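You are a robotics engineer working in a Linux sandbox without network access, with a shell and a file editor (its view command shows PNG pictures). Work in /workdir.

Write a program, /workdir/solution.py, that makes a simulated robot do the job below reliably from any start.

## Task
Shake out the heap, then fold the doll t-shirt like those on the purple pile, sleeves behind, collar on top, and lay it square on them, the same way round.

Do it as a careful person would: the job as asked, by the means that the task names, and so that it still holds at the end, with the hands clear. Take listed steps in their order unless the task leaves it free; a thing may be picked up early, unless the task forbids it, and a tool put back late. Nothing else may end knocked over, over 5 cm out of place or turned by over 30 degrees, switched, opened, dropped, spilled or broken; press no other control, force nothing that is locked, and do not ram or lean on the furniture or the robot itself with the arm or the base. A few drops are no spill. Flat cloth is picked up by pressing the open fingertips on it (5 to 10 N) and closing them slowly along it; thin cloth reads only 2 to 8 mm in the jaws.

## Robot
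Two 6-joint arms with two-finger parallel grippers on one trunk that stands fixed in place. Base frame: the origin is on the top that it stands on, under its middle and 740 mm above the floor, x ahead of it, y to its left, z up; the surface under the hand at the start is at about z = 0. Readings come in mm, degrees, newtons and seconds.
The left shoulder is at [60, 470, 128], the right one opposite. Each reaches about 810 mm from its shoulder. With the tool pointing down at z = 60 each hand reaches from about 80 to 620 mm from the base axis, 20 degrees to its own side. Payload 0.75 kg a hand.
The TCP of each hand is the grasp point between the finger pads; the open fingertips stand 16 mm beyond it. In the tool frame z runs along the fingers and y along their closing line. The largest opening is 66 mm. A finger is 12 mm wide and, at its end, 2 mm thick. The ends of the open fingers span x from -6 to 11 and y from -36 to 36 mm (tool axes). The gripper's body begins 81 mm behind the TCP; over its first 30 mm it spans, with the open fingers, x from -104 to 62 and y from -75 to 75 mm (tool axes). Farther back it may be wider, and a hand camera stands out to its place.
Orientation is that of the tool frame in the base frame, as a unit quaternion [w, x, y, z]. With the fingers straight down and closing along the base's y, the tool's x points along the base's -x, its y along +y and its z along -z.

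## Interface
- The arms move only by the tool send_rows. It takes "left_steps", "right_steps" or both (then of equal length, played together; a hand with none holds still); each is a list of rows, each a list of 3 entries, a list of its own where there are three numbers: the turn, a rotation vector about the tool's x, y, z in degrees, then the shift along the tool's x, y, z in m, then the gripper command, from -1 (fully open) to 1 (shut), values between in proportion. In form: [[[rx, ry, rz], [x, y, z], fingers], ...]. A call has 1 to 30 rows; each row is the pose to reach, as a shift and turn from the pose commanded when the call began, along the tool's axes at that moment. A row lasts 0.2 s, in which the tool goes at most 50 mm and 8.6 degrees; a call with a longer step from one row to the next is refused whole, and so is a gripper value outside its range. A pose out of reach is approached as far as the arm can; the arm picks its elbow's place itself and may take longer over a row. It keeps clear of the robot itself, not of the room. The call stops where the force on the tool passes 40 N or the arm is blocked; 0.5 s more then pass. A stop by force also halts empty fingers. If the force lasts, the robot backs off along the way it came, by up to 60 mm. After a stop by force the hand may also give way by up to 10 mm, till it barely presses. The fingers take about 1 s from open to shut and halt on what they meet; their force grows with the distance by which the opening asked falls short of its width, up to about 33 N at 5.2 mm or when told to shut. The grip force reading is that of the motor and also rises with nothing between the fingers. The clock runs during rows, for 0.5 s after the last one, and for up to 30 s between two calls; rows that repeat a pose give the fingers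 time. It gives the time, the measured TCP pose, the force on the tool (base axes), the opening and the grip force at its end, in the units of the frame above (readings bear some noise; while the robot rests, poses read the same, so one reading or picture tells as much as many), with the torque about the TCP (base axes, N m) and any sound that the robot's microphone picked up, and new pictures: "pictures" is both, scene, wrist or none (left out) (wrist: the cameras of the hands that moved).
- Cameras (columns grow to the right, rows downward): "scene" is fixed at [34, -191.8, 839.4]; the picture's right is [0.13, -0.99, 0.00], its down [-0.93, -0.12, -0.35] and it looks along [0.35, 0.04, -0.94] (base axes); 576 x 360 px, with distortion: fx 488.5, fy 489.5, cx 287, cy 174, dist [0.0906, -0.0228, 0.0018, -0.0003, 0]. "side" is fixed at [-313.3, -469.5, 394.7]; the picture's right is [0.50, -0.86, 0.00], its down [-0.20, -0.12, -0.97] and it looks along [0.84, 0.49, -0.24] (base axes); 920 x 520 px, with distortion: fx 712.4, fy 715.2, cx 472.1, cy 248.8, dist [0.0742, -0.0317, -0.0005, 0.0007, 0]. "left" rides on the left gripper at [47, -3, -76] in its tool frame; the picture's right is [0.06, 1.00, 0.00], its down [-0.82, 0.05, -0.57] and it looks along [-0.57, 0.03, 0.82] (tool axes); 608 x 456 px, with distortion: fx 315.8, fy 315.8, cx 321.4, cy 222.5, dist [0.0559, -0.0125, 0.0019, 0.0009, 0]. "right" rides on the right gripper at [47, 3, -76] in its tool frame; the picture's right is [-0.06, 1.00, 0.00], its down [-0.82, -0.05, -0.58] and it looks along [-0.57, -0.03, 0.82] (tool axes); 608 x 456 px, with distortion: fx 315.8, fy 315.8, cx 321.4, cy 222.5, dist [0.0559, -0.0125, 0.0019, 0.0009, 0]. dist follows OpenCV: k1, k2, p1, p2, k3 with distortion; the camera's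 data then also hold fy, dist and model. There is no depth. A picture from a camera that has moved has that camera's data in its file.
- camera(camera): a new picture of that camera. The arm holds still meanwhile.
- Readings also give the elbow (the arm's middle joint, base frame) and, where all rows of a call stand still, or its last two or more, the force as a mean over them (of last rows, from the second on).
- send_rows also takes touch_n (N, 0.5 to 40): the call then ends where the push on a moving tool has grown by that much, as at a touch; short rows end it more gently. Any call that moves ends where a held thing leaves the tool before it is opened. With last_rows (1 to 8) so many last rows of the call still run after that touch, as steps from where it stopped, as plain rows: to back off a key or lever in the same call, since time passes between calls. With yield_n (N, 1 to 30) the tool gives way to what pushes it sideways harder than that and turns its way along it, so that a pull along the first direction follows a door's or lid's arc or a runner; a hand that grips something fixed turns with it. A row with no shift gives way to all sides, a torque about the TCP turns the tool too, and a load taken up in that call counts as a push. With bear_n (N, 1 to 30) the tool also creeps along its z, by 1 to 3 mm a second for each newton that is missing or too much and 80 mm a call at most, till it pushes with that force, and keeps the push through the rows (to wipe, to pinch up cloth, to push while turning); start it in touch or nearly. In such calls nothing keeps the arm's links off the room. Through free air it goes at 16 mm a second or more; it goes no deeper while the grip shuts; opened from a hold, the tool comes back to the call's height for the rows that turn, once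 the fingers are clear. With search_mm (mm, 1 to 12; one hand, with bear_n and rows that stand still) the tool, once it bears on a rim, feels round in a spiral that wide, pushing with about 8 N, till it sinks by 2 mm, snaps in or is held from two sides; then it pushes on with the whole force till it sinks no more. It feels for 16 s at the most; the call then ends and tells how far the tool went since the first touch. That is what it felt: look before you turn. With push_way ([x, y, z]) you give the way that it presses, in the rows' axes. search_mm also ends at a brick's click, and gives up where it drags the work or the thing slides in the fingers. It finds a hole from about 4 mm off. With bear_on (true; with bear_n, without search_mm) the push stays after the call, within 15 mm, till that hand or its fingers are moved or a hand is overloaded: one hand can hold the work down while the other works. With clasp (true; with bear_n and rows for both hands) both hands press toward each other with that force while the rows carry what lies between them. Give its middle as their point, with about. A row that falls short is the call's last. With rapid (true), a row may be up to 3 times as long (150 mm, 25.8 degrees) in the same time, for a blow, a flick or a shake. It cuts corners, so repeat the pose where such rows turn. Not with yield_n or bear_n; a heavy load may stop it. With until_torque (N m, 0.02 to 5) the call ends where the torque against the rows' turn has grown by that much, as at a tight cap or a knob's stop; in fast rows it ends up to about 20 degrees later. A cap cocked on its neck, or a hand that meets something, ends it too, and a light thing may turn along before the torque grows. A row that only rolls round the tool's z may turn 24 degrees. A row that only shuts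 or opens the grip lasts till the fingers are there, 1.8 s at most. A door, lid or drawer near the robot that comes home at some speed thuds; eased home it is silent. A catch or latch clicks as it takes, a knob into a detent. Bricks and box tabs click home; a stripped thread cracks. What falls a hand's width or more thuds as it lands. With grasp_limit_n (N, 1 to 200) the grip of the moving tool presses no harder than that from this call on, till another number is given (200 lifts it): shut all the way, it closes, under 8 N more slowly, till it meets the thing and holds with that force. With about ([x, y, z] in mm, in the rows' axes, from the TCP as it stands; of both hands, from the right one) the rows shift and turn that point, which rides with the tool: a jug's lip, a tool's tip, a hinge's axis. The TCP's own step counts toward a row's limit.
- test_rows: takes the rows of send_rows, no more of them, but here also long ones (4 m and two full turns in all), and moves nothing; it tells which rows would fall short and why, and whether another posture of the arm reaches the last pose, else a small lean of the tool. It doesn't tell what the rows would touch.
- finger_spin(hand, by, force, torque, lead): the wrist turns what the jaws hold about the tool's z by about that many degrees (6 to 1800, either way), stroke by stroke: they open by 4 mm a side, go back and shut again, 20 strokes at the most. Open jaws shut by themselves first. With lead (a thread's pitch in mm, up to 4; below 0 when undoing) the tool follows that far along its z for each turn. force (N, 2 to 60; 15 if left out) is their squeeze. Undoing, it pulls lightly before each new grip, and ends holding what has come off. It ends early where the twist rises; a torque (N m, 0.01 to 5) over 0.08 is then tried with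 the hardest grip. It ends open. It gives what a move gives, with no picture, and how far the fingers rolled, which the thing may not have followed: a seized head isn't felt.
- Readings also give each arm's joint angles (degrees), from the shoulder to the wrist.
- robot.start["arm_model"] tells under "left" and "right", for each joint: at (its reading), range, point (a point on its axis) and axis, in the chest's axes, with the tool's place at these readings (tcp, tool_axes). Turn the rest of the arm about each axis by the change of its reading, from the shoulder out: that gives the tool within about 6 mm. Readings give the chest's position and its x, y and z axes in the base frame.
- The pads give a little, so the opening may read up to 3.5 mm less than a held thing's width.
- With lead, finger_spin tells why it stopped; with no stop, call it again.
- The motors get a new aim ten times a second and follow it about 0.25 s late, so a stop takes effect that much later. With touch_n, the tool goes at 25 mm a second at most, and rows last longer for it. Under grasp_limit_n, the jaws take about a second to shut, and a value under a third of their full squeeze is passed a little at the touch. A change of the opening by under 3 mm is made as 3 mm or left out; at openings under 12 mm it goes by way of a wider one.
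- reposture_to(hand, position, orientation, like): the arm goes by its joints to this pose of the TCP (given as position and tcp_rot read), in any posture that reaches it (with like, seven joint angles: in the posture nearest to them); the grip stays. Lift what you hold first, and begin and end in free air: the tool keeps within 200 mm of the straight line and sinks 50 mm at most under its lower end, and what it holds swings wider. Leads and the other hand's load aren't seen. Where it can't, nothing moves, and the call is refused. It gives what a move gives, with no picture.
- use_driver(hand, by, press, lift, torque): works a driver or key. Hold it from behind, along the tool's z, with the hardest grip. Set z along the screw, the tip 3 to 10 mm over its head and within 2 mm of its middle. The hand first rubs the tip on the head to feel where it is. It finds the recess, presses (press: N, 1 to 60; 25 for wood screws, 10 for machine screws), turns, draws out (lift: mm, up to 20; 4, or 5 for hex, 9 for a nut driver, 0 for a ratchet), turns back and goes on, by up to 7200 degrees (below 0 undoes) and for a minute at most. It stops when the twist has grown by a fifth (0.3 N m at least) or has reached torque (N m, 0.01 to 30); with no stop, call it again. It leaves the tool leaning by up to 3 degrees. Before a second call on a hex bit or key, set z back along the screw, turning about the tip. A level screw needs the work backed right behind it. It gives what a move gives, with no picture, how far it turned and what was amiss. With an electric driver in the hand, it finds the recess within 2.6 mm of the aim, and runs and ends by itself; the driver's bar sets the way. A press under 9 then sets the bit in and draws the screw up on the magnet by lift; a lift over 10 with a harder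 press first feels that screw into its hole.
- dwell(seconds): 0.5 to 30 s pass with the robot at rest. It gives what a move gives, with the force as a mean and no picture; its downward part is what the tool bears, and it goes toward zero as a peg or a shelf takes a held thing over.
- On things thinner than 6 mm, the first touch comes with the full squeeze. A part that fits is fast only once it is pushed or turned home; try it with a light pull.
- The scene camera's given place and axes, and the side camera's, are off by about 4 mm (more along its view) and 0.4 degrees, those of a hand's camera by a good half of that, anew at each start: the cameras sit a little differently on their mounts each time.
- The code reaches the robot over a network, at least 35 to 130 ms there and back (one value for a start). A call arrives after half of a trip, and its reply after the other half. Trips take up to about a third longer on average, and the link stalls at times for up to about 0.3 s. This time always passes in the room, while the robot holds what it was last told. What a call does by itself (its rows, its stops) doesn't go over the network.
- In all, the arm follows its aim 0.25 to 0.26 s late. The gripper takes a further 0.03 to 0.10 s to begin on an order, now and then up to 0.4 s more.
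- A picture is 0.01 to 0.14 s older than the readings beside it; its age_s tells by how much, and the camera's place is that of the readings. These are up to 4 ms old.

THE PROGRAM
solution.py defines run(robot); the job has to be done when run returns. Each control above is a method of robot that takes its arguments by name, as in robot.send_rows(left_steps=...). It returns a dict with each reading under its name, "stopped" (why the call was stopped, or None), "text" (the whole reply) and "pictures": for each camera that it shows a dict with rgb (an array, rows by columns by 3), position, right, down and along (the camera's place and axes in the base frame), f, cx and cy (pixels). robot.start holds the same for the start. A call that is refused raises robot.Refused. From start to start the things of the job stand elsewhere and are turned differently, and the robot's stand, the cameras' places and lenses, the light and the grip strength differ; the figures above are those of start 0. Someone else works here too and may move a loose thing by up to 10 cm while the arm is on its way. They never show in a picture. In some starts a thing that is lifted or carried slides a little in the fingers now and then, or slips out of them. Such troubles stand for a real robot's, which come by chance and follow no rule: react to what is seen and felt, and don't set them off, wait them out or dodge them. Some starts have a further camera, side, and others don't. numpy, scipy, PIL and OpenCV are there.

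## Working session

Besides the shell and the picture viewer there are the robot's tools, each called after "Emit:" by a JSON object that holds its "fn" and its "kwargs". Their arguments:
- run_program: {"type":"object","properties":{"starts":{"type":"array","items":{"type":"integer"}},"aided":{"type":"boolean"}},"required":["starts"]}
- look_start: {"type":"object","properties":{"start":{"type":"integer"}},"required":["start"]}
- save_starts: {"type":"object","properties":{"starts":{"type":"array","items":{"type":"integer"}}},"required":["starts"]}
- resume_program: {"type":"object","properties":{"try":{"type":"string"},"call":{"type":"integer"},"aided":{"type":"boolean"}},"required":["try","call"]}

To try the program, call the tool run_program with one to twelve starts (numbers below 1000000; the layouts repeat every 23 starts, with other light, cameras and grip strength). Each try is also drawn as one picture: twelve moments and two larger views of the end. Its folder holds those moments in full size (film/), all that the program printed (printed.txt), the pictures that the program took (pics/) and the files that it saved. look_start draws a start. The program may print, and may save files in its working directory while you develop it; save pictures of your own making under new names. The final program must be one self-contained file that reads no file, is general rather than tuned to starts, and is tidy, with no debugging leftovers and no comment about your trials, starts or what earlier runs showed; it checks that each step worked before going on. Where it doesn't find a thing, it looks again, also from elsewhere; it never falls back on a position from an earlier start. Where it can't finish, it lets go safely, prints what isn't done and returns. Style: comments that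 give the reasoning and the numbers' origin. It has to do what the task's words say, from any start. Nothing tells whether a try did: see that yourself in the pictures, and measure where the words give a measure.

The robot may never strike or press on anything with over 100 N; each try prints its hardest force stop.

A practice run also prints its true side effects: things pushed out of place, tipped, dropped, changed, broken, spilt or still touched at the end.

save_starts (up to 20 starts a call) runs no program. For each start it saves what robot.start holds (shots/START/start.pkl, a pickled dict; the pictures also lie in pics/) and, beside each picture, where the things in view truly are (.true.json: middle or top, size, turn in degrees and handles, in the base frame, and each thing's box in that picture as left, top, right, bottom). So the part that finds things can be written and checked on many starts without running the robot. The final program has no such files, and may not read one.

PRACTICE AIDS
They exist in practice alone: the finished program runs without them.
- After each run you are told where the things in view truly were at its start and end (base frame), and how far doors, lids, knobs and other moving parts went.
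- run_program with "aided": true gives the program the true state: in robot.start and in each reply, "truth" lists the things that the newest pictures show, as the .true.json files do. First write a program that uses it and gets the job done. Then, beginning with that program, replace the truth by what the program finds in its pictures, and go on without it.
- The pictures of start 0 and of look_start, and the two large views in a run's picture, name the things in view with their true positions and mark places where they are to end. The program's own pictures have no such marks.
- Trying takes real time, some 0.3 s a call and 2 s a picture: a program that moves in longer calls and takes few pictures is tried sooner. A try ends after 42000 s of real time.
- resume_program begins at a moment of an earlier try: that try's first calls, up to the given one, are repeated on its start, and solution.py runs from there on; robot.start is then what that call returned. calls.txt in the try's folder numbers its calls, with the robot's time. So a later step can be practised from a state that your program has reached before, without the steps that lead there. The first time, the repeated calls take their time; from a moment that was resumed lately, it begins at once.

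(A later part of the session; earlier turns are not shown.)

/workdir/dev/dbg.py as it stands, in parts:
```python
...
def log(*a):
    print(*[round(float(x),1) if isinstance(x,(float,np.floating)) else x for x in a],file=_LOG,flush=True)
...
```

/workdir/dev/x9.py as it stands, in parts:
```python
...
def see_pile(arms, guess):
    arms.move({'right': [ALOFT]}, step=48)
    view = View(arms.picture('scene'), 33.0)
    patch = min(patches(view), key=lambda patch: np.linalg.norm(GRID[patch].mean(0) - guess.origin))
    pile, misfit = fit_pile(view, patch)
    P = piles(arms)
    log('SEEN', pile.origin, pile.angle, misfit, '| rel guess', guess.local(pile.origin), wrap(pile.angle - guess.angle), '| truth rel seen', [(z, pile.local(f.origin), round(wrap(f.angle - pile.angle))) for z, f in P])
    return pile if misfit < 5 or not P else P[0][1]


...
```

Emit:
{"fn": "run_program", "kwargs": {"starts": [46,47,48,49,50,53,54,58,60,62,65,66], "aided": true}}

```text
start 46: the program ran to its end; ended at 74 s after 47 calls; force stops 0; side effects: none; picture: runs/027_start46/film.png
truly, at the start (base frame, mm): purple doll t-shirt middle [400.0, -124.0, 21.0], its own corners (two of the hem, then the upper outer ends) [[365.0, -219.0, 2.0], [409.0, -189.0, 21.0], [513.0, -172.0, 3.0], [336.0, -48.0, 1.0]], the middle of its top edge [491.0, -126.0, 8.0], 26% lying open; blue eye middle [314.0, 353.0, 64.0], turned -90.0 degrees; blue eye middle [314.0, 317.0, 64.0], turned -90.0 degrees; leaflet middle [589.0, 335.0, 133.0], turned -90.0 degrees; folded doll t-shirt middle [313.0, -485.0, 30.0], turned -68.0 degrees; folded doll t-shirt middle [319.0, -473.0, 10.0], turned -70.0 degrees; scrap tray middle [235.0, 200.0, 11.0], turned -86.0 degrees
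truly, at the end (base frame, mm): purple doll t-shirt middle [497.0, -61.0, 17.0], its own corners (two of the hem, then the upper outer ends) [[471.0, -137.0, 15.0], [571.0, -55.0, 11.0], [523.0, -175.0, 4.0], [412.0, 16.0, 2.0]], the middle of its top edge [540.0, -128.0, 3.0], 31% lying open; blue eye middle [314.0, 353.0, 64.0], turned -90.0 degrees; blue eye middle [314.0, 317.0, 64.0], turned -90.0 degrees; scrap tray middle [235.0, 200.0, 11.0], turned -86.0 degrees; leaflet middle [589.0, 335.0, 133.0], turned -90.0 degrees; folded doll t-shirt middle [313.0, -485.0, 30.0], turned -68.0 degrees; folded doll t-shirt middle [319.0, -473.0, 10.0], turned -70.0 degrees

start 47: the program ran to its end; ended at 169 s after 83 calls; force stops 0; side effects: none; picture: runs/027_start47/film.png
truly, at the start (base frame, mm): purple doll t-shirt middle [340.0, -197.0, 21.0], its own corners (two of the hem, then the upper outer ends) [[264.0, -264.0, 2.0], [317.0, -258.0, 21.0], [416.0, -293.0, 3.0], [320.0, -99.0, 1.0]], the middle of its top edge [419.0, -243.0, 8.0], 27% lying open; scrap tray middle [235.0, 200.0, 11.0], turned -86.0 degrees; folded doll t-shirt middle [398.0, -467.0, 30.0], turned -112.0 degrees; folded doll t-shirt middle [406.0, -472.0, 10.0], turned -114.0 degrees
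truly, at the end (base frame, mm): purple doll t-shirt middle [563.0, -35.0, 19.0], its own corners (two of the hem, then the upper outer ends) [[477.0, -122.0, 2.0], [556.0, -72.0, 22.0], [617.0, -137.0, 7.0], [521.0, 56.0, 2.0]], the middle of its top edge [635.0, -89.0, 4.0], 28% lying open; blue eye middle [314.0, 317.0, 64.0], turned -90.0 degrees; scrap tray middle [235.0, 200.0, 11.0], turned -86.0 degrees; leaflet middle [589.0, 335.0, 133.0], turned -90.0 degrees; folded doll t-shirt middle [390.0, -463.0, 30.0], turned -114.0 degrees; folded doll t-shirt middle [391.0, -467.0, 10.0], turned -115.0 degrees

start 48: the program ran to its end; ended at 131 s after 59 calls; force stops 0; side effects: none; picture: runs/027_start48/film.png
truly, at the start (base frame, mm): purple doll t-shirt middle [373.0, -123.0, 21.0], its own corners (two of the hem, then the upper outer ends) [[323.0, -210.0, 2.0], [371.0, -188.0, 21.0], [477.0, -189.0, 3.0], [323.0, -37.0, 1.0]], the middle of its top edge [463.0, -140.0, 8.0], 27% lying open; blue eye middle [314.0, 353.0, 64.0], turned -90.0 degrees; folded doll t-shirt middle [263.0, -432.0, 30.0], turned -84.0 degrees; blue eye middle [314.0, 317.0, 64.0], turned -90.0 degrees; folded doll t-shirt middle [273.0, -425.0, 10.0], turned -86.0 degrees; leaflet middle [589.0, 335.0, 133.0], turned -90.0 degrees; scrap tray middle [235.0, 200.0, 11.0], turned -86.0 degrees
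truly, at the end (base frame, mm): purple doll t-shirt middle [567.0, -23.0, 17.0], its own corners (two of the hem, then the upper outer ends) [[496.0, -128.0, 2.0], [580.0, -70.0, 27.0], [659.0, -104.0, 1.0], [515.0, 68.0, 2.0]], the middle of its top edge [650.0, -51.0, 7.0], 29% lying open; blue eye middle [314.0, 353.0, 64.0], turned -90.0 degrees; blue eye middle [314.0, 317.0, 64.0], turned -90.0 degrees; scrap tray middle [235.0, 200.0, 11.0], turned -86.0 degrees; leaflet middle [589.0, 335.0, 133.0], turned -90.0 degrees; folded doll t-shirt middle [252.0, -410.0, 30.0], turned -78.0 degrees; folded doll t-shirt middle [256.0, -407.0, 10.0], turned -78.0 degrees

start 49: the program ran to its end; ended at 111 s after 53 calls; force stops 0; side effects: none; picture: runs/027_start49/film.png
truly, at the start (base frame, mm): purple doll t-shirt middle [383.0, -135.0, 21.0], its own corners (two of the hem, then the upper outer ends) [[299.0, -189.0, 2.0], [351.0, -192.0, 21.0], [444.0, -242.0, 3.0], [380.0, -35.0, 1.0]], the middle of its top edge [455.0, -192.0, 8.0], 27% lying open; blue eye middle [314.0, 353.0, 64.0], turned -90.0 degrees; blue eye middle [314.0, 317.0, 64.0], turned -90.0 degrees; folded doll t-shirt middle [301.0, -444.0, 30.0], turned -82.0 degrees; folded doll t-shirt middle [310.0, -436.0, 10.0], turned -85.0 degrees; leaflet middle [589.0, 335.0, 133.0], turned -90.0 degrees; scrap tray middle [235.0, 200.0, 11.0], turned -86.0 degrees
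truly, at the end (base frame, mm): purple doll t-shirt middle [557.0, -34.0, 19.0], its own corners (two of the hem, then the upper outer ends) [[467.0, -102.0, 2.0], [544.0, -69.0, 29.0], [588.0, -150.0, 2.0], [549.0, 67.0, 1.0]], the middle of its top edge [605.0, -105.0, 2.0], 28% lying open; blue eye middle [314.0, 353.0, 64.0], turned -90.0 degrees; blue eye middle [314.0, 317.0, 64.0], turned -90.0 degrees; scrap tray middle [235.0, 200.0, 11.0], turned -86.0 degrees; leaflet middle [589.0, 335.0, 133.0], turned -90.0 degrees; folded doll t-shirt middle [293.0, -425.0, 30.0], turned -90.0 degrees; folded doll t-shirt middle [301.0, -429.0, 10.0], turned -92.0 degrees

start 50: the program ran to its end; ended at 121 s after 60 calls; force stops 0; side effects: none; picture: runs/027_start50/film.png
truly, at the start (base frame, mm): purple doll t-shirt middle [297.0, -161.0, 21.0], its own corners (two of the hem, then the upper outer ends) [[255.0, -252.0, 2.0], [301.0, -226.0, 21.0], [406.0, -218.0, 3.0], [240.0, -79.0, 1.0]], the middle of its top edge [388.0, -170.0, 8.0], 26% lying open; blue eye middle [314.0, 353.0, 64.0], turned -90.0 degrees; folded doll t-shirt middle [339.0, -481.0, 30.0], turned -104.0 degrees; blue eye middle [314.0, 317.0, 64.0], turned -90.0 degrees; folded doll t-shirt middle [348.0, -487.0, 10.0], turned -107.0 degrees; leaflet middle [589.0, 335.0, 133.0], turned -90.0 degrees; scrap tray middle [235.0, 200.0, 11.0], turned -86.0 degrees
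truly, at the end (base frame, mm): purple doll t-shirt middle [548.0, -29.0, 18.0], its own corners (two of the hem, then the upper outer ends) [[454.0, -109.0, 2.0], [570.0, -64.0, 35.0], [603.0, -137.0, 2.0], [513.0, 69.0, 2.0]], the middle of its top edge [612.0, -82.0, 7.0], 31% lying open; blue eye middle [314.0, 353.0, 64.0], turned -90.0 degrees; blue eye middle [314.0, 317.0, 64.0], turned -90.0 degrees; scrap tray middle [235.0, 200.0, 11.0], turned -86.0 degrees; leaflet middle [589.0, 335.0, 133.0], turned -90.0 degrees; folded doll t-shirt middle [355.0, -469.0, 30.0], turned -118.0 degrees; folded doll t-shirt middle [356.0, -475.0, 10.0], turned -115.0 degrees

start 53: the program ran to its end; ended at 168 s after 83 calls; force stops 0; side effects: none; picture: runs/027_start53/film.png
truly, at the start (base frame, mm): purple doll t-shirt middle [397.0, -196.0, 21.0], its own corners (two of the hem, then the upper outer ends) [[328.0, -270.0, 2.0], [380.0, -260.0, 21.0], [482.0, -285.0, 3.0], [368.0, -101.0, 1.0]], the middle of its top edge [480.0, -234.0, 8.0], 26% lying open; blue eye middle [314.0, 353.0, 64.0], turned -90.0 degrees; blue eye middle [314.0, 317.0, 64.0], turned -90.0 degrees; leaflet middle [589.0, 335.0, 133.0], turned -90.0 degrees; folded doll t-shirt middle [437.0, -415.0, 30.0], turned -52.0 degrees; folded doll t-shirt middle [439.0, -409.0, 10.0], turned -54.0 degrees; scrap tray middle [235.0, 200.0, 11.0], turned -86.0 degrees
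truly, at the end (base frame, mm): purple doll t-shirt middle [561.0, -34.0, 18.0], its own corners (two of the hem, then the upper outer ends) [[472.0, -137.0, 2.0], [563.0, -71.0, 26.0], [635.0, -123.0, 8.0], [515.0, 53.0, 1.0]], the middle of its top edge [643.0, -75.0, 5.0], 29% lying open; blue eye middle [314.0, 353.0, 64.0], turned -90.0 degrees; blue eye middle [314.0, 317.0, 64.0], turned -90.0 degrees; scrap tray middle [235.0, 200.0, 11.0], turned -86.0 degrees; leaflet middle [589.0, 335.0, 133.0], turned -90.0 degrees; folded doll t-shirt middle [428.0, -404.0, 30.0], turned -51.0 degrees; folded doll t-shirt middle [431.0, -406.0, 10.0], turned -56.0 degrees

start 54: the program ran to its end; ended at 123 s after 59 calls; force stops 0; side effects: none; picture: runs/027_start54/film.png
truly, at the start (base frame, mm): purple doll t-shirt middle [363.0, -123.0, 21.0], its own corners (two of the hem, then the upper outer ends) [[305.0, -205.0, 2.0], [355.0, -187.0, 21.0], [460.0, -198.0, 3.0], [321.0, -32.0, 1.0]], the middle of its top edge [451.0, -148.0, 8.0], 26% lying open; blue eye middle [314.0, 353.0, 64.0], turned -90.0 degrees; folded doll t-shirt middle [375.0, -488.0, 30.0], turned -107.0 degrees; blue eye middle [314.0, 317.0, 64.0], turned -90.0 degrees; folded doll t-shirt middle [383.0, -494.0, 10.0], turned -110.0 degrees; leaflet middle [589.0, 335.0, 133.0], turned -90.0 degrees; scrap tray middle [235.0, 200.0, 11.0], turned -86.0 degrees
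truly, at the end (base frame, mm): purple doll t-shirt middle [534.0, -38.0, 18.0], its own corners (two of the hem, then the upper outer ends) [[427.0, -108.0, 2.0], [541.0, -77.0, 34.0], [584.0, -148.0, 3.0], [510.0, 61.0, 2.0]], the middle of its top edge [597.0, -97.0, 7.0], 30% lying open; blue eye middle [314.0, 353.0, 64.0], turned -90.0 degrees; blue eye middle [314.0, 317.0, 64.0], turned -90.0 degrees; scrap tray middle [235.0, 200.0, 11.0], turned -86.0 degrees; leaflet middle [589.0, 335.0, 133.0], turned -90.0 degrees; folded doll t-shirt middle [380.0, -468.0, 30.0], turned -116.0 degrees; folded doll t-shirt middle [379.0, -476.0, 10.0], turned -109.0 degrees

start 58: the program ran to its end; ended at 158 s after 83 calls; force stops 0; side effects: none; picture: runs/027_start58/film.png
truly, at the start (base frame, mm): purple doll t-shirt middle [354.0, -100.0, 21.0], its own corners (two of the hem, then the upper outer ends) [[279.0, -167.0, 2.0], [331.0, -162.0, 21.0], [431.0, -196.0, 3.0], [334.0, -3.0, 1.0]], the middle of its top edge [434.0, -145.0, 8.0], 27% lying open; folded doll t-shirt middle [346.0, -471.0, 30.0], turned -79.0 degrees; folded doll t-shirt middle [355.0, -459.0, 10.0], turned -81.0 degrees; scrap tray middle [235.0, 200.0, 11.0], turned -86.0 degrees
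truly, at the end (base frame, mm): purple doll t-shirt middle [553.0, -32.0, 18.0], its own corners (two of the hem, then the upper outer ends) [[460.0, -100.0, 2.0], [552.0, -75.0, 32.0], [596.0, -144.0, 2.0], [533.0, 68.0, 3.0]], the middle of its top edge [611.0, -95.0, 7.0], 30% lying open; scrap tray middle [235.0, 200.0, 11.0], turned -86.0 degrees; leaflet middle [589.0, 335.0, 133.0], turned -90.0 degrees; folded doll t-shirt middle [322.0, -456.0, 30.0], turned -84.0 degrees; folded doll t-shirt middle [334.0, -456.0, 10.0], turned -87.0 degrees

start 60: the program ran to its end; ended at 112 s after 53 calls; force stops 0; side effects: none; picture: runs/027_start60/film.png
truly, at the start (base frame, mm): purple doll t-shirt middle [361.0, -126.0, 21.0], its own corners (two of the hem, then the upper outer ends) [[334.0, -223.0, 2.0], [375.0, -190.0, 21.0], [477.0, -165.0, 3.0], [291.0, -55.0, 1.0]], the middle of its top edge [452.0, -121.0, 8.0], 27% lying open; folded doll t-shirt middle [405.0, -473.0, 30.0], turned -120.0 degrees; folded doll t-shirt middle [413.0, -474.0, 10.0], turned -123.0 degrees; scrap tray middle [235.0, 200.0, 11.0], turned -86.0 degrees
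truly, at the end (base frame, mm): purple doll t-shirt middle [531.0, -37.0, 17.0], its own corners (two of the hem, then the upper outer ends) [[458.0, -133.0, 2.0], [572.0, -72.0, 36.0], [602.0, -132.0, 2.0], [470.0, 50.0, 3.0]], the middle of its top edge [601.0, -79.0, 7.0], 31% lying open; blue eye middle [314.0, 317.0, 64.0], turned -90.0 degrees; scrap tray middle [235.0, 200.0, 11.0], turned -86.0 degrees; leaflet middle [589.0, 335.0, 133.0], turned -90.0 degrees; folded doll t-shirt middle [398.0, -476.0, 30.0], turned -121.0 degrees; folded doll t-shirt middle [398.0, -480.0, 10.0], turned -121.0 degrees

start 62: the program ran to its end; ended at 120 s after 59 calls; force stops 0; side effects: none; picture: runs/027_start62/film.png
truly, at the start (base frame, mm): purple doll t-shirt middle [380.0, -126.0, 21.0], its own corners (two of the hem, then the upper outer ends) [[356.0, -224.0, 2.0], [396.0, -190.0, 21.0], [498.0, -162.0, 3.0], [308.0, -57.0, 1.0]], the middle of its top edge [471.0, -118.0, 8.0], 26% lying open; blue eye middle [314.0, 353.0, 64.0], turned -90.0 degrees; blue eye middle [314.0, 317.0, 64.0], turned -90.0 degrees; folded doll t-shirt middle [386.0, -427.0, 30.0], turned -117.0 degrees; leaflet middle [589.0, 335.0, 133.0], turned -90.0 degrees; folded doll t-shirt middle [394.0, -429.0, 10.0], turned -120.0 degrees; scrap tray middle [235.0, 200.0, 11.0], turned -86.0 degrees
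truly, at the end (base frame, mm): purple doll t-shirt middle [532.0, -44.0, 17.0], its own corners (two of the hem, then the upper outer ends) [[450.0, -143.0, 2.0], [551.0, -76.0, 31.0], [612.0, -132.0, 2.0], [463.0, 35.0, 3.0]], the middle of its top edge [608.0, -80.0, 7.0], 31% lying open; blue eye middle [314.0, 353.0, 64.0], turned -90.0 degrees; blue eye middle [314.0, 317.0, 64.0], turned -90.0 degrees; scrap tray middle [235.0, 200.0, 11.0], turned -86.0 degrees; leaflet middle [589.0, 335.0, 133.0], turned -90.0 degrees; folded doll t-shirt middle [402.0, -388.0, 30.0], turned -122.0 degrees; folded doll t-shirt middle [403.0, -391.0, 10.0], turned -123.0 degrees

start 65: the program ran to its end; ended at 170 s after 83 calls; force stops 0; side effects: none; picture: runs/027_start65/film.png
truly, at the start (base frame, mm): purple doll t-shirt middle [358.0, -210.0, 21.0], its own corners (two of the hem, then the upper outer ends) [[308.0, -297.0, 2.0], [356.0, -275.0, 21.0], [462.0, -276.0, 3.0], [309.0, -123.0, 1.0]], the middle of its top edge [448.0, -227.0, 8.0], 27% lying open; blue eye middle [314.0, 353.0, 64.0], turned -90.0 degrees; blue eye middle [314.0, 317.0, 64.0], turned -90.0 degrees; leaflet middle [589.0, 335.0, 133.0], turned -90.0 degrees; folded doll t-shirt middle [445.0, -480.0, 30.0], turned -62.0 degrees; folded doll t-shirt middle [449.0, -470.0, 10.0], turned -65.0 degrees; scrap tray middle [235.0, 200.0, 11.0], turned -86.0 degrees
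truly, at the end (base frame, mm): purple doll t-shirt middle [532.0, -56.0, 17.0], its own corners (two of the hem, then the upper outer ends) [[444.0, -136.0, 2.0], [572.0, -75.0, 30.0], [589.0, -163.0, 3.0], [487.0, 34.0, 2.0]], the middle of its top edge [595.0, -114.0, 5.0], 31% lying open; blue eye middle [314.0, 353.0, 64.0], turned -90.0 degrees; blue eye middle [314.0, 317.0, 64.0], turned -90.0 degrees; scrap tray middle [235.0, 200.0, 11.0], turned -86.0 degrees; leaflet middle [589.0, 335.0, 133.0], turned -90.0 degrees; folded doll t-shirt middle [428.0, -457.0, 30.0], turned -59.0 degrees; folded doll t-shirt middle [431.0, -456.0, 10.0], turned -60.0 degrees

start 66: the program ran to its end; ended at 122 s after 59 calls; force stops 0; side effects: none; picture: runs/027_start66/film.png
truly, at the start (base frame, mm): purple doll t-shirt middle [371.0, -115.0, 21.0], its own corners (two of the hem, then the upper outer ends) [[328.0, -205.0, 2.0], [374.0, -180.0, 21.0], [479.0, -174.0, 3.0], [316.0, -32.0, 1.0]], the middle of its top edge [462.0, -126.0, 8.0], 27% lying open; folded doll t-shirt middle [371.0, -375.0, 30.0], turned -110.0 degrees; folded doll t-shirt middle [379.0, -380.0, 10.0], turned -113.0 degrees; scrap tray middle [235.0, 200.0, 11.0], turned -86.0 degrees; blue eye middle [314.0, 317.0, 64.0], turned -90.0 degrees
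truly, at the end (base frame, mm): purple doll t-shirt middle [508.0, -51.0, 16.0], its own corners (two of the hem, then the upper outer ends) [[432.0, -136.0, 2.0], [558.0, -75.0, 17.0], [554.0, -160.0, 2.0], [445.0, 38.0, 2.0]], the middle of its top edge [564.0, -108.0, 6.0], 32% lying open; blue eye middle [314.0, 317.0, 64.0], turned -90.0 degrees; scrap tray middle [235.0, 200.0, 11.0], turned -86.0 degrees; leaflet middle [589.0, 335.0, 133.0], turned -90.0 degrees; folded doll t-shirt middle [376.0, -380.0, 30.0], turned -112.0 degrees; folded doll t-shirt middle [377.0, -391.0, 10.0], turned -111.0 degrees
```

```bash
cd /workdir; for s in 46 47 48 53; do echo == $s; grep -v "ROOM\|^LOOK\|^ down" runs/027_start$s/log.txt | sed 's/array//g; s/ j=.*//; s/  */ /g; s/| truth rel seen/T/; s/| rel guess/G/' | awk '/^ plan/{printf "%s",$0; next} /^ pushed/{printf " | %s %s %s %s %s %s %s",$5,$6,$7,$8,$9,$10,$11; next} /^ tilt/{printf "%s\n",$0; next} {print}' | cut -c1-200 | head -22; done
```

```text
== 46
layout 0
SEEN [ 325.5 -479.8] 24.0 3.6 G [13.5 0.1] 2.0 T [(30.0, ([-13.5, 0.4]), -2), (10.0, ([-3.2, 8.9]), -4)]
 plan 704.7 [(0, 56, 1), (1, 346, -6)] TEXT right hand out of reach, approached as far as the arm can: row 2 (row 2: the arm would meet the robot's body; short by 18.0 mm and 0.0 degrees)
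 TEXT right hand out of reach, approached as far as the arm can: row 1 (row 1: the arm would meet the robot's body; short by 19.0 mm and 0.0 degrees)
 | [ 228 -522 45] e=[0 0 0] tilt 22.0 flip 0.0
 TEXT right hand out of reach, approached as far as the arm can: row 1 (row 1: the arm would meet the robot's body; short by 22.0 mm and 1.0 degrees)
SEEN [ 325.5 -479.8] 24.0 3.6 G [-55.1 -10.3] -1.4 T [(30.0, ([-13.5, 0.4]), -2), (10.0, ([-3.2, 8.9]), -4)]
 plan 704.7 [(0, 56, 1), (1, 346, -6)] TEXT right hand out of reach, approached as far as the arm can: row 2 (row 2: the arm would meet the robot's body; short by 18.0 mm and 0.0 degrees)
 TEXT right hand out of reach, approached as far as the arm can: row 1 (row 1: the arm would meet the robot's body; short by 20.0 mm and 0.0 degrees)
 | [ 227 -523 46] e=[0 0 0] tilt 22.0 flip 0.0
 TEXT right hand out of reach, approached as far as the arm can: row 1 (row 1: the arm would meet the robot's body; short by 21.0 mm and 0.0 degrees)
SEEN [ 325.5 -479.8] 24.0 3.6 G [-55.1 -10.3] -1.4 T [(30.0, ([-13.5, 0.4]), -2), (10.0, ([-3.2, 8.9]), -4)]
 plan 704.7 [(0, 56, 1), (1, 346, -6)] TEXT right hand out of reach, approached as far as the arm can: row 2 (row 2: the arm would meet the robot's body; short by 19.0 mm and 0.0 degrees)
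 TEXT right hand out of reach, approached as far as the arm can: row 1 (row 1: the arm would meet the robot's body; short by 19.0 mm and 0.0 degrees)
 | [ 227 -524 45] e=[0 0 0] tilt 22.0 flip 0.0
 TEXT right hand out of reach, approached as far as the arm can: row 1 (row 1: the arm would meet the robot's body; short by 22.0 mm and 1.0 degrees)
SEEN [ 325.5 -479.8] 24.0 3.6 G [-55.1 -10.3] -1.4 T [(30.0, ([-13.5, 0.3]), -2), (10.0, ([-3.2, 8.9]), -4)]
 plan 704.6 [(0, 56, 1), (1, 346, -6)] TEXT right hand out of reach, approached as far as the arm can: row 2 (row 2: the arm would meet the robot's body; short by 18.0 mm and 0.0 degrees)
 TEXT right hand out of reach, approached as far as the arm can: row 1 (row 1: the arm would meet the robot's body; short by 21.0 mm and 0.0 degrees)
 | [ 227 -524 46] e=[0 0 0] tilt 22.0 flip 0.0
 TEXT right hand out of reach, approached as far as the arm can: row 1 (row 1: the arm would meet the robot's body; short by 18.0 mm and 0.0 degrees)
SEEN [ 325.5 -479.8] 24.0 3.6 G [-55.1 -10.3] -1.4 T [(30.0, ([-13.5, 0.3]), -2), (10.0, ([-3.2, 8.9]), -4)]
== 47
layout 1
SEEN [ 395.8 -469.5] -21.0 3.4 G [-1.1 -3.2] 1.0 T [(30.0, ([1.1, 3.2]), -1), (10.0, ([10.4, 1.4]), -3)]
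 plan 643.6 [(2, 134, 29), (1, 277, 10)] | [ 372 -397 7] e=[ 2 -4 tilt 22.0 flip -180.0
SEEN [ 269.1 -406.5] 10.0 3.2 G [-9.4 1.3] 2.0 T [(30.0, ([ 3. , -0.1]), 0), (10.0, ([11.6, 8.6]), -3)]
 plan 395.5 [(1, 275, 9)] | [ 255 -232 13] e=[ 3 -7 tilt 13.0 flip 0.0
SEEN [ 214.2 -161.3] 19.0 2.7 G [-14.5 -22.6] 0.0 T []
 plan 176.9 [(1, 23, 1)] | [ 247 -234 12] e=[ 2 -6 tilt 22.0 flip 0.0
SEEN [ 213.9 -159.9] 19.0 2.8 G [ -5.5 -20.9] -1.8 T []
 plan 175.7 [(1, 21, 1)] | [ 247 -234 11] e=[ 2 -7 tilt 22.0 flip 0.0
SEEN [ 213.8 -159.8] 19.0 2.8 G [ -5.5 -20.7] -1.8 T []
 plan 175.8 [(1, 21, 1)] | [ 247 -235 14] e=[ 1 -8 tilt 22.0 flip 0.0
SEEN [ 213.8 -159.8] 20.0 2.8 G [ -5.5 -20.7] -0.8 T []
 plan 187.5 [(1, 21, 2)] | [ 250 -235 12] e=[ 2 -9 tilt 22.0 flip 0.0
SEEN [ 213.8 -159.8] 20.0 2.8 G [ -6.2 -20.4] -2.6 T []
DONE 5 [-14.5 -21. ] 1.0 99.9
 plan 607.6 [(3, 91, 27), (3, 291, -66)] | [ 163 -186 7] e=[ 4 -5 tilt 22.0 flip -180.0
SEEN [ 241.8 -220.2] 35.0 3.0 G [27.1 12.2] -12.4 T []
 plan 433.0 [(3, 300, -53)] | [ 423 -372 16] e=[0 1 5] tilt 22.0 flip -180.0
SEEN [ 305.8 -409.5] -43.0 3.0 G [-100.6 29.1] -25.0 T [(30.0, ([-1.5, 3.4]), 1), (10.0, ([2.8, 4.7]), 1)]
 plan 280.8 [(0, 109, 20)] | [ 314 -442 14] e=[ 1 -3 tilt 22.0 flip 0.0
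SEEN [ 391.5 -472.2] -27.0 2.9 G [-3.1 -0.5] -4.5 T [(30.0, ([3., 4.]), 1), (10.0, ([5.3, 1.8]), 1)]
 plan 230.1 [(0, 10, 2)] | [ 319 -449 12] e=[ 0 -5 tilt 22.0 flip 0.0
== 48
layout 2
SEEN [ 255.7 -436. ] 5.0 5.0 G [-7.7 -3.2] -1.0 T [(30.0, ([7.6, 3.4]), 1), (10.0, ([18.2, 9.5]), -1)]
 plan 438.6 [(1, 300, 13)] | [ 250 -228 8] e=[-1 -3 -3] tilt 4.0 flip 0.0
SEEN [ 204.2 -159.5] 24.0 4.4 G [-23.4 -17.7] 5.0 T []
 plan 165.5 [(0, 31, -5)] STRAIN right 1.2 [ 335.2 -404.5 275.3] 8.0 [31.8 1.4]
 | [ 143 -171 8] e=[ 0 -4 tilt 22.0 flip 0.0
SEEN [ 225.1 -148.1] 17.0 3.9 G [-4.8 -8.8] -2.0 T []
DONE 2 [ 0. -13.6] -2.0 58.0
 plan 416.8 [(3, 286, -11)] | [ 255 -330 10] e=[ 2 3 tilt 22.0 flip -180.0
SEEN [ 279.9 -416.5] -2.0 3.5 G [18.5 13.6] -8.0 T [(30.0, ([6.9, 3.8]), 0), (10.0, ([11.1, -1.1]), 0)]
 plan 322.8 [(1, 30, -3), (3, 49, 11)] | [ 269 -481 10] e=[ 3 0 tilt 10.0 flip 0.0
SEEN [ 280.2 -401.3] -1.0 3.7 G [ 5.7 -14.6] 4.8 T [(30.0, ([6.7, 3.4]), 0), (10.0, ([10.8, -0.5]), -1)]
 plan 171.1 [(3, 31, 7)] | [ 261 -331 9] e=[ 2 1 tilt 22.0 flip -180.0
SEEN [ 280.7 -418.6] -1.0 3.5 G [11.8 11.5] -7.0 T [(30.0, ([7.3, 3.7]), -1), (10.0, ([10.4, -1.2]), -2)]
 plan 314.6 [(2, 32, 9), (3, 25, -3)] | [ 345 -395 8] e=[ 3 1 tilt 22.0 flip -180.0
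SEEN [ 244.6 -416.6] 9.0 4.3 G [-6.5 -7.2] 0.9 T [(30.0, ([5.9, 2.7]), -1), (10.0, ([11.2, 3.9]), -2)]
 plan 197.2 [(3, 26, -4)] | [ 251 -340 9] e=[ 2 0 tilt 22.0 flip -180.0
SEEN [ 246.1 -430.9] 1.0 4.1 G [-9.7 9.7] -3.5 T [(30.0, ([6. , 3.8]), -1), (10.0, ([ 7.9, -0.2]), -2)]
 plan 320.7 [(1, 32, 7), (3, 32, -2)] | [ 269 -493 9] e=[-1 1 -2] tilt 4.0 flip 0.0
SEEN [ 243.7 -413.4] 13.0 4.0 G [-13.6 -11.5] 4.4 T [(30.0, ([8.8, 1.4]), -1), (10.0, ([13.4, 3.5]), -1)]
DONE 5 [-17.2 20.5] 7.0 131.0
== 53
layout 7
SEEN [ 438.4 -418.7] 38.0 4.8 G [-1.2 -3.8] 0.0 T [(30.0, ([1.2, 3.8]), 0), (10.0, ([6.5, 7.3]), -2)]
 plan 604.7 [(1, 183, -9), (1, 177, -9)] | [ 355 -370 8] e=[ 0 1 tilt 16.0 flip 0.0
SEEN [ 345.5 -289.7] 35.0 4.1 G [ 30.1 -18.5] 6.9 T [(30.0, ([1.5, 4.7]), -2), (10.0, ([9.8, 2.6]), -2)]
 plan 319.2 [(1, 199, -15)] | [ 251 -225 8] e=[-1 0 -3] tilt 22.0 flip 0.0
SEEN [ 258.8 -140.2] 22.0 3.9 G [ 34.4 -17.2] 3.0 T []
 plan 342.6 [(1, 59, -9), (3, 41, 6)] | [ 241 -186 9] e=[ 0 1 tilt 22.0 flip 0.0
SEEN [ 245.6 -106.1] 17.0 3.8 G [ 20.9 -16.7] 5.0 T []
 plan 331.1 [(1, 32, -9), (3, 56, 11)] | [ 241 -173 8] e=[ 1 0 tilt 22.0 flip 0.0
SEEN [242.9 -96.2] 10.0 3.8 G [ 13. -18.7] 2.7 T []
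 plan 321.1 [(3, 59, 13), (1, 26, -4)] | [198 -63 2] e=[ 0 1 -9] tilt 16.0 flip -180.0
SEEN [ 255.1 -133.8] 14.0 3.9 G [24.3 12.4] -9.9 T []
 plan 338.5 [(3, 32, 9), (1, 43, -6)] | [212 -74 2] e=[-2 0 -9] w=66.0 tilt 22.0 flip -180.0
SEEN [ 260.2 -149.1] 15.0 3.9 G [12.9 12.8] -8.7 T []
DONE 5 [ 32.8 -26.1] -4.0 105.3
 plan 478.1 [(3, 325, 23)] | [ 374 -338 8] e=[-3 2 -3] tilt 22.0 flip -180.0
SEEN [ 419.5 -417.4] 33.0 4.1 G [-14.1 12.6] -5.0 T [(30.0, ([0.5, 7.3]), -1), (10.0, ([10. , 3.5]), -2)]
 plan 166.5 [(0, 15, 3)] | [ 361 -462 11] e=[-3 4 0] tilt 22.0 flip 0.0
SEEN [ 430.1 -409.4] 39.0 3.5 G [-1. 5.1] 2.5 T [(30.0, ([1.8, 5.6]), 0), (10.0, ([2.8, 2.1]), -5)]
 plan 135.6 [(3, 12, 0)] | [ 373 -341 11] e=[-4 -1 0] tilt 22.0 flip -360.0
SEEN [ 430.1 -409.4] 40.0 3.4 G [-0.8 12.4] 2.0 T [(30.0, ([1.9, 5.5]), -1), (10.0, ([2.9, 2.1]), -6)]
 plan 138.4 [(3, 12, 0)] | [ 372 -339 12] e=[-3 2 1] tilt 22.0 flip -360.0
```

```bash
cd /workdir; cat > dev/a27.py <<'E'
import re,glob,sys,numpy as np
rows=[]
num=r'[-+]?\d+\.?\d*'
for d in sorted(glob.glob(f'/workdir/runs/{sys.argv[1]}_start*')):
    prev=None; bad=False; tilt=0; z=0
    for l in open(d+'/log.txt'):
        if 'TEXT' in l: bad=True; print(d[-2:],l[:150].strip()) if 'start46' not in d else 0
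        if l.startswith('   tilt'): tilt=float(l.split()[1]); flip=float(l.split()[3])
        if l.startswith(' pushed'): z=float(re.findall(num,l)[3])
        if l.startswith('SEEN'):
            v=[float(x) for x in re.findall(num,l.split('| truth')[0])]
            cur=(complex(v[0],v[1]),np.radians(v[2])); ga=cur[1]-np.radians(v[6]); g=cur[0]-complex(v[4],v[5])*np.exp(1j*ga)
            if prev and not bad and v[3]<5:
                turn=ga-prev[1]; sh=(g-prev[0])/(np.sinc(turn/2/np.pi)*np.exp(1j*(prev[1]+turn/2)))
                side=int(np.round(np.angle(sh)/(np.pi/2)))%4; W=1j**side; own=sh/W; err=complex(v[4],v[5])/W
                off=(8100*turn+(82,89)[side%2]*own.imag)/own.real
                rows.append((side,int(d[-2:]),own.real,own.imag/own.real,np.degrees(turn),off,tilt,flip,z,err.real,err.imag,v[6]))
            prev=cur if v[3]<5 else None; bad=False
print('side st len slope turn off tilt flip z | fwd lat ang')
for r in sorted(rows,key=lambda r:(r[0],-r[2])):
    if r[2]>50: print('%d %d %4.0f %5.2f %4.0f %4.0f %3.0f %4.0f %3.0f | %4.0f %4.0f %4.0f'%r)
E
python3 dev/a27.py 027; grep -h SEEN runs/027_start*/log.txt | awk '{print}' | grep -c .; for s in 46 47 48 49 50 53 54 58 60 62 65 66; do grep -m1 SEEN runs/027_start$s/log.txt | sed 's/array//g; s/  */ /g' | cut -c1-170; done
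```

```text
49 TEXT right hand out of reach, approached as far as the arm can: row 2 (row 2: the arm would meet the robot's body; short by 7.0 mm and 1.0 degrees)
49 TEXT right hand out of reach, approached as far as the arm can: row 1 (row 1: the arm would meet the robot's body; short by 10.0 mm and 3.0 degrees
49 TEXT right hand out of reach, approached as far as the arm can: row 1 (row 1: the arm would meet the robot's body; short by 10.0 mm and 4.0 degrees
50 TEXT stopped in row 9 (right hand): the held thing left the tool; the commanded pose is now the measured one
58 TEXT right hand out of reach, approached as far as the arm can: row 2 (row 2: the arm would meet the robot's body; short by 17.0 mm and 0.0 degrees
58 TEXT right hand out of reach, approached as far as the arm can: row 1 (row 1: the arm would meet the robot's body; short by 18.0 mm and 1.0 degrees
58 TEXT right hand out of reach, approached as far as the arm can: row 1 (row 1: the arm would meet the robot's body; short by 23.0 mm and 2.0 degrees
58 TEXT right hand out of reach, approached as far as the arm can: row 2 (row 2: the arm would meet the robot's body; short by 17.0 mm and 0.0 degrees
58 TEXT right hand out of reach, approached as far as the arm can: row 1 (row 1: the arm would meet the robot's body; short by 19.0 mm and 0.0 degrees
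58 TEXT right hand out of reach, approached as far as the arm can: row 1 (row 1: the arm would meet the robot's body; short by 22.0 mm and 3.0 degrees
58 TEXT right hand out of reach, approached as far as the arm can: row 1 (row 1: the arm would meet the robot's body; short by 3.0 mm and 0.0 degrees)
58 TEXT right hand out of reach, approached as far as the arm can: row 1 (row 1: the arm would meet the robot's body; short by 21.0 mm and 0.0 degrees
58 TEXT right hand out of reach, approached as far as the arm can: row 1 (row 1: the arm would meet the robot's body; short by 23.0 mm and 2.0 degrees
58 TEXT right hand out of reach, approached as far as the arm can: row 2 (row 2: the arm would meet the robot's body; short by 19.0 mm and 0.0 degrees
58 TEXT right hand out of reach, approached as far as the arm can: row 1 (row 1: the arm would meet the robot's body; short by 20.0 mm and 0.0 degrees
58 TEXT right hand out of reach, approached as far as the arm can: row 1 (row 1: the arm would meet the robot's body; short by 23.0 mm and 2.0 degrees
58 TEXT right hand out of reach, approached as far as the arm can: row 2 (row 2: the arm would meet the robot's body; short by 18.0 mm and 0.0 degrees
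58 TEXT right hand out of reach, approached as far as the arm can: row 1 (row 1: the arm would meet the robot's body; short by 21.0 mm and 0.0 degrees
58 TEXT right hand out of reach, approached as far as the arm can: row 1 (row 1: the arm would meet the robot's body; short by 23.0 mm and 2.0 degrees
side st len slope turn off tilt flip z | fwd lat ang
0 62  238 -0.23   10  -13  22    0   8 |   -4   44   -1
0 60  232  0.04   17   13  22    0  12 |   -7   -6   -0
0 50  220  0.03   21   16  22    0  11 |  -12    0   -0
0 54  199 -0.23   32    4  22    0  10 |   -8   19   -2
0 66  172 -0.05   18   11  22    0   9 |    7   -5   -2
0 47  110 -0.05   21   22  22    0  14 |   -3   -0   -4
1 65  394  0.19  -10   13 -14    0  10 |  -26  -85  -24
1 58  353  0.07    6    8 -20    0   8 |  -15  -23    4
1 49  314  0.02   11    7   1    0  12 |  -12    1    1
1 50  297 -0.09   17    0   4    0  12 |   -8   10    2
1 60  294 -0.03    6    0  10    0  11 |  -16    9    3
1 54  285 -0.14   10   -7  10    0   9 |  -12    8    5
1 47  275 -0.08    9   -2  13    0  13 |  -23   14    0
1 62  254  0.12   15   19  22    0   7 |   -6   -7    5
1 66  208  0.06   19   18  22    0  10 |  -19  -11   -1
1 53  195  0.21  -16    7  22    0   8 |  -17  -34    3
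1 53  180  0.20  -10   10  16    0   8 |  -18  -30    7
1 53   55  0.40  -10   10  22    0   9 |  -17  -21    5
2 66  125 -0.40   29   -0  22 -180   5 |    1   28  -10
2 54  125 -0.40   20  -10  22 -180  11 |    6    7    6
2 62  125 -0.40   38   10  22 -180   5 |   -6   38   -6
2 47  125 -0.40   29    0  22 -180   7 |    9   -1    2
2 60  125 -0.40   38   10  10 -180  16 |    1   17    4
2 50   85 -0.40   14  -10  22 -180   8 |    6    1    1
2 50   55 -0.40   13    0  22 -180  11 |   10   -3   -3
3 54  345  0.41  -41   19  22 -180   7 | -108 -171  -33
3 50  339  0.29  -34   12  22 -180   8 |  -78 -137  -45
3 58  338  0.07    2    7  22 -180   7 |  -16  -19   -8
3 53  323  0.12   23   21  22 -180   8 |  -13  -14   -5
3 49  303  0.01  -12   -5  22 -180  11 |  -28   -4   -7
3 48  286 -0.07  -11  -12  22 -180  10 |  -14   18   -8
3 47  277  0.42  -53   10  22 -180  16 |  -29 -101  -25
3 60  263  0.37  -51    5  22 -180   9 |  -30 -105  -18
3 66  196  0.35  -37    4  22 -180   4 |  -35  -83  -18
3 62  180  0.40  -58  -10  22 -180   4 |  -40  -90   -4
3 47   85 -0.40   27   10  22 -180   7 |  -12   27  -12
3 50   57 -0.24   14   13  22 -180   7 |  -23   17  -10
3 65   55 -0.40   14    0  22 -180   4 |  -20   24   -6
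3 53   55 -0.40   14    0  16 -180   2 |  -12   24  -10
120
SEEN [ 325.5 -479.8] 24.0 3.6 | rel guess [13.5 0.1] 2.0 | truth rel seen [(30.0, ([-13.5, 0.4]), -2), (10.0, ([-3.2, 8.9]), -4)]
SEEN [ 395.8 -469.5] -21.0 3.4 | rel guess [-1.1 -3.2] 1.0 | truth rel seen [(30.0, ([1.1, 3.2]), -1), (10.0, ([10.4, 1.4]), -3)]
SEEN [ 255.7 -436. ] 5.0 5.0 | rel guess [-7.7 -3.2] -1.0 | truth rel seen [(30.0, ([7.6, 3.4]), 1), (10.0, ([18.2, 9.5]), -1)]
SEEN [ 299.6 -438.9] 8.0 4.4 | rel guess [-0.7 5.3] 0.0 | truth rel seen [(30.0, ([ 0.7, -5.3]), 0), (10.0, ([10.7, 1.4]), -3)]
SEEN [ 335.5 -473. ] -13.0 4.2 | rel guess [-5.3 6.9] 1.0 | truth rel seen [(30.0, ([ 5.2, -7. ]), -1), (10.0, ([ 15.3, -10.8]), -4)]
SEEN [ 438.4 -418.7] 38.0 4.8 | rel guess [-1.2 -3.8] 0.0 | truth rel seen [(30.0, ([1.2, 3.8]), 0), (10.0, ([6.5, 7.3]), -2)]
SEEN [ 374.3 -477.9] -17.0 3.9 | rel guess [-3.6 9.4] 0.0 | truth rel seen [(30.0, ([ 3.6, -9.4]), 0), (10.0, ([ 13. , -12.8]), -3)]
SEEN [ 340. -468.] 13.0 3.3 | rel guess [-6.5 3.2] 2.0 | truth rel seen [(30.0, ([ 5.2, -4.2]), -2), (10.0, ([16.6, 5.4]), -4)]
SEEN [ 404.3 -472.6] -29.0 3.5 | rel guess [-0.8 -0. ] 1.0 | truth rel seen [(30.0, ([0.8, 0. ]), -1), (10.0, ([8.2, 3. ]), -4)]
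SEEN [ 396.8 -409.9] -28.0 3.6 | rel guess [ 1.8 20.2] -1.0 | truth rel seen [(30.0, ([ -1.5, -20.2]), 1), (10.0, ([ 6.5, -18.2]), -2)]
SEEN [ 439.9 -472.9] 29.0 4.8 | rel guess [-0.3 8.2] 1.0 | truth rel seen [(30.0, ([ 1.1, -8.7]), -1), (10.0, ([ 9.4, -1.9]), -4)]
SEEN [ 383. -368.3] -19.0 4.0 | rel guess [ 8.9 10.4] 1.0 | truth rel seen [(30.0, ([ -9.1, -10.2]), -1), (10.0, ([ 0.1, -12.3]), -4)]
```

Emit:
{"fn": "save_starts", "kwargs": {"starts": [100,101,102,103,104,105,106,107,108,109,110,111,112,113,114,115,116,117,118,119]}}

```text
shots/100: start.pkl, pics/000_scene.true.json, pics/000_right.true.json, pics/000_left.true.json, pics/000_side.true.json
shots/101: start.pkl, pics/000_scene.true.json, pics/000_right.true.json, pics/000_left.true.json, pics/000_side.true.json
shots/102: start.pkl, pics/000_scene.true.json, pics/000_right.true.json, pics/000_left.true.json, pics/000_side.true.json
shots/103: start.pkl, pics/000_scene.true.json, pics/000_right.true.json, pics/000_left.true.json, pics/000_side.true.json
shots/104: start.pkl, pics/000_scene.true.json, pics/000_right.true.json, pics/000_left.true.json, pics/000_side.true.json
shots/105: start.pkl, pics/000_scene.true.json, pics/000_right.true.json, pics/000_left.true.json, pics/000_side.true.json
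shots/106: start.pkl, pics/000_scene.true.json, pics/000_right.true.json, pics/000_left.true.json, pics/000_side.true.json
shots/107: start.pkl, pics/000_scene.true.json, pics/000_right.true.json, pics/000_left.true.json, pics/000_side.true.json
shots/108: start.pkl, pics/000_scene.true.json, pics/000_right.true.json, pics/000_left.true.json, pics/000_side.true.json
shots/109: start.pkl, pics/000_scene.true.json, pics/000_right.true.json, pics/000_left.true.json, pics/000_side.true.json
shots/110: start.pkl, pics/000_scene.true.json, pics/000_right.true.json, pics/000_left.true.json, pics/000_side.true.json
shots/111: start.pkl, pics/000_scene.true.json, pics/000_right.true.json, pics/000_left.true.json, pics/000_side.true.json
shots/112: start.pkl, pics/000_scene.true.json, pics/000_right.true.json, pics/000_left.true.json, pics/000_side.true.json
shots/113: start.pkl, pics/000_scene.true.json, pics/000_right.true.json, pics/000_left.true.json, pics/000_side.true.json
shots/114: start.pkl, pics/000_scene.true.json, pics/000_right.true.json, pics/000_left.true.json, pics/000_side.true.json
shots/115: start.pkl, pics/000_scene.true.json, pics/000_right.true.json, pics/000_left.true.json, pics/000_side.true.json
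shots/116: start.pkl, pics/000_scene.true.json, pics/000_right.true.json, pics/000_left.true.json, pics/000_side.true.json
shots/117: start.pkl, pics/000_scene.true.json, pics/000_right.true.json, pics/000_left.true.json, pics/000_side.true.json
shots/118: start.pkl, pics/000_scene.true.json, pics/000_right.true.json, pics/000_left.true.json, pics/000_side.true.json
shots/119: start.pkl, pics/000_scene.true.json, pics/000_right.true.json, pics/000_left.true.json, pics/000_side.true.json
```

Emit:
{"fn": "save_starts", "kwargs": {"starts": [120,121,122,123,124,125,126,127,128,129,130,131,132,133,134,135,136,137,138,139]}}

```text
shots/120: start.pkl, pics/000_scene.true.json, pics/000_right.true.json, pics/000_left.true.json, pics/000_side.true.json
shots/121: start.pkl, pics/000_scene.true.json, pics/000_right.true.json, pics/000_left.true.json, pics/000_side.true.json
shots/122: start.pkl, pics/000_scene.true.json, pics/000_right.true.json, pics/000_left.true.json, pics/000_side.true.json
shots/123: start.pkl, pics/000_scene.true.json, pics/000_right.true.json, pics/000_left.true.json, pics/000_side.true.json
shots/124: start.pkl, pics/000_scene.true.json, pics/000_right.true.json, pics/000_left.true.json, pics/000_side.true.json
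shots/125: start.pkl, pics/000_scene.true.json, pics/000_right.true.json, pics/000_left.true.json, pics/000_side.true.json
shots/126: start.pkl, pics/000_scene.true.json, pics/000_right.true.json, pics/000_left.true.json, pics/000_side.true.json
shots/127: start.pkl, pics/000_scene.true.json, pics/000_right.true.json, pics/000_left.true.json, pics/000_side.true.json
shots/128: start.pkl, pics/000_scene.true.json, pics/000_right.true.json, pics/000_left.true.json, pics/000_side.true.json
shots/129: start.pkl, pics/000_scene.true.json, pics/000_right.true.json, pics/000_left.true.json, pics/000_side.true.json
shots/130: start.pkl, pics/000_scene.true.json, pics/000_right.true.json, pics/000_left.true.json, pics/000_side.true.json
shots/131: start.pkl, pics/000_scene.true.json, pics/000_right.true.json, pics/000_left.true.json, pics/000_side.true.json
shots/132: start.pkl, pics/000_scene.true.json, pics/000_right.true.json, pics/000_left.true.json, pics/000_side.true.json
shots/133: start.pkl, pics/000_scene.true.json, pics/000_right.true.json, pics/000_left.true.json, pics/000_side.true.json
shots/134: start.pkl, pics/000_scene.true.json, pics/000_right.true.json, pics/000_left.true.json, pics/000_side.true.json
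shots/135: start.pkl, pics/000_scene.true.json, pics/000_right.true.json, pics/000_left.true.json, pics/000_side.true.json
shots/136: start.pkl, pics/000_scene.true.json, pics/000_right.true.json, pics/000_left.true.json, pics/000_side.true.json
shots/137: start.pkl, pics/000_scene.true.json, pics/000_right.true.json, pics/000_left.true.json, pics/000_side.true.json
shots/138: start.pkl, pics/000_scene.true.json, pics/000_right.true.json, pics/000_left.true.json, pics/000_side.true.json
shots/139: start.pkl, pics/000_scene.true.json, pics/000_right.true.json, pics/000_left.true.json, pics/000_side.true.json
```

Emit:
{"fn": "save_starts", "kwargs": {"starts": [140,141,142,143,144,145,146,147,148,149,150,151,152,153,154,155,156,157,158,159]}}

```text
shots/140: start.pkl, pics/000_scene.true.json, pics/000_right.true.json, pics/000_left.true.json, pics/000_side.true.json
shots/141: start.pkl, pics/000_scene.true.json, pics/000_right.true.json, pics/000_left.true.json, pics/000_side.true.json
shots/142: start.pkl, pics/000_scene.true.json, pics/000_right.true.json, pics/000_left.true.json, pics/000_side.true.json
shots/143: start.pkl, pics/000_scene.true.json, pics/000_right.true.json, pics/000_left.true.json, pics/000_side.true.json
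shots/144: start.pkl, pics/000_scene.true.json, pics/000_right.true.json, pics/000_left.true.json, pics/000_side.true.json
shots/145: start.pkl, pics/000_scene.true.json, pics/000_right.true.json, pics/000_left.true.json, pics/000_side.true.json
shots/146: start.pkl, pics/000_scene.true.json, pics/000_right.true.json, pics/000_left.true.json, pics/000_side.true.json
shots/147: start.pkl, pics/000_scene.true.json, pics/000_right.true.json, pics/000_left.true.json, pics/000_side.true.json
shots/148: start.pkl, pics/000_scene.true.json, pics/000_right.true.json, pics/000_left.true.json, pics/000_side.true.json
shots/149: start.pkl, pics/000_scene.true.json, pics/000_right.true.json, pics/000_left.true.json, pics/000_side.true.json
shots/150: start.pkl, pics/000_scene.true.json, pics/000_right.true.json, pics/000_left.true.json, pics/000_side.true.json
shots/151: start.pkl, pics/000_scene.true.json, pics/000_right.true.json, pics/000_left.true.json, pics/000_side.true.json
shots/152: start.pkl, pics/000_scene.true.json, pics/000_right.true.json, pics/000_left.true.json, pics/000_side.true.json
shots/153: start.pkl, pics/000_scene.true.json, pics/000_right.true.json, pics/000_left.true.json, pics/000_side.true.json
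shots/154: start.pkl, pics/000_scene.true.json, pics/000_right.true.json, pics/000_left.true.json, pics/000_side.true.json
shots/155: start.pkl, pics/000_scene.true.json, pics/000_right.true.json, pics/000_left.true.json, pics/000_side.true.json
shots/156: start.pkl, pics/000_scene.true.json, pics/000_right.true.json, pics/000_left.true.json, pics/000_side.true.json
shots/157: start.pkl, pics/000_scene.true.json, pics/000_right.true.json, pics/000_left.true.json, pics/000_side.true.json
shots/158: start.pkl, pics/000_scene.true.json, pics/000_right.true.json, pics/000_left.true.json, pics/000_side.true.json
shots/159: start.pkl, pics/000_scene.true.json, pics/000_right.true.json, pics/000_left.true.json, pics/000_side.true.json
```

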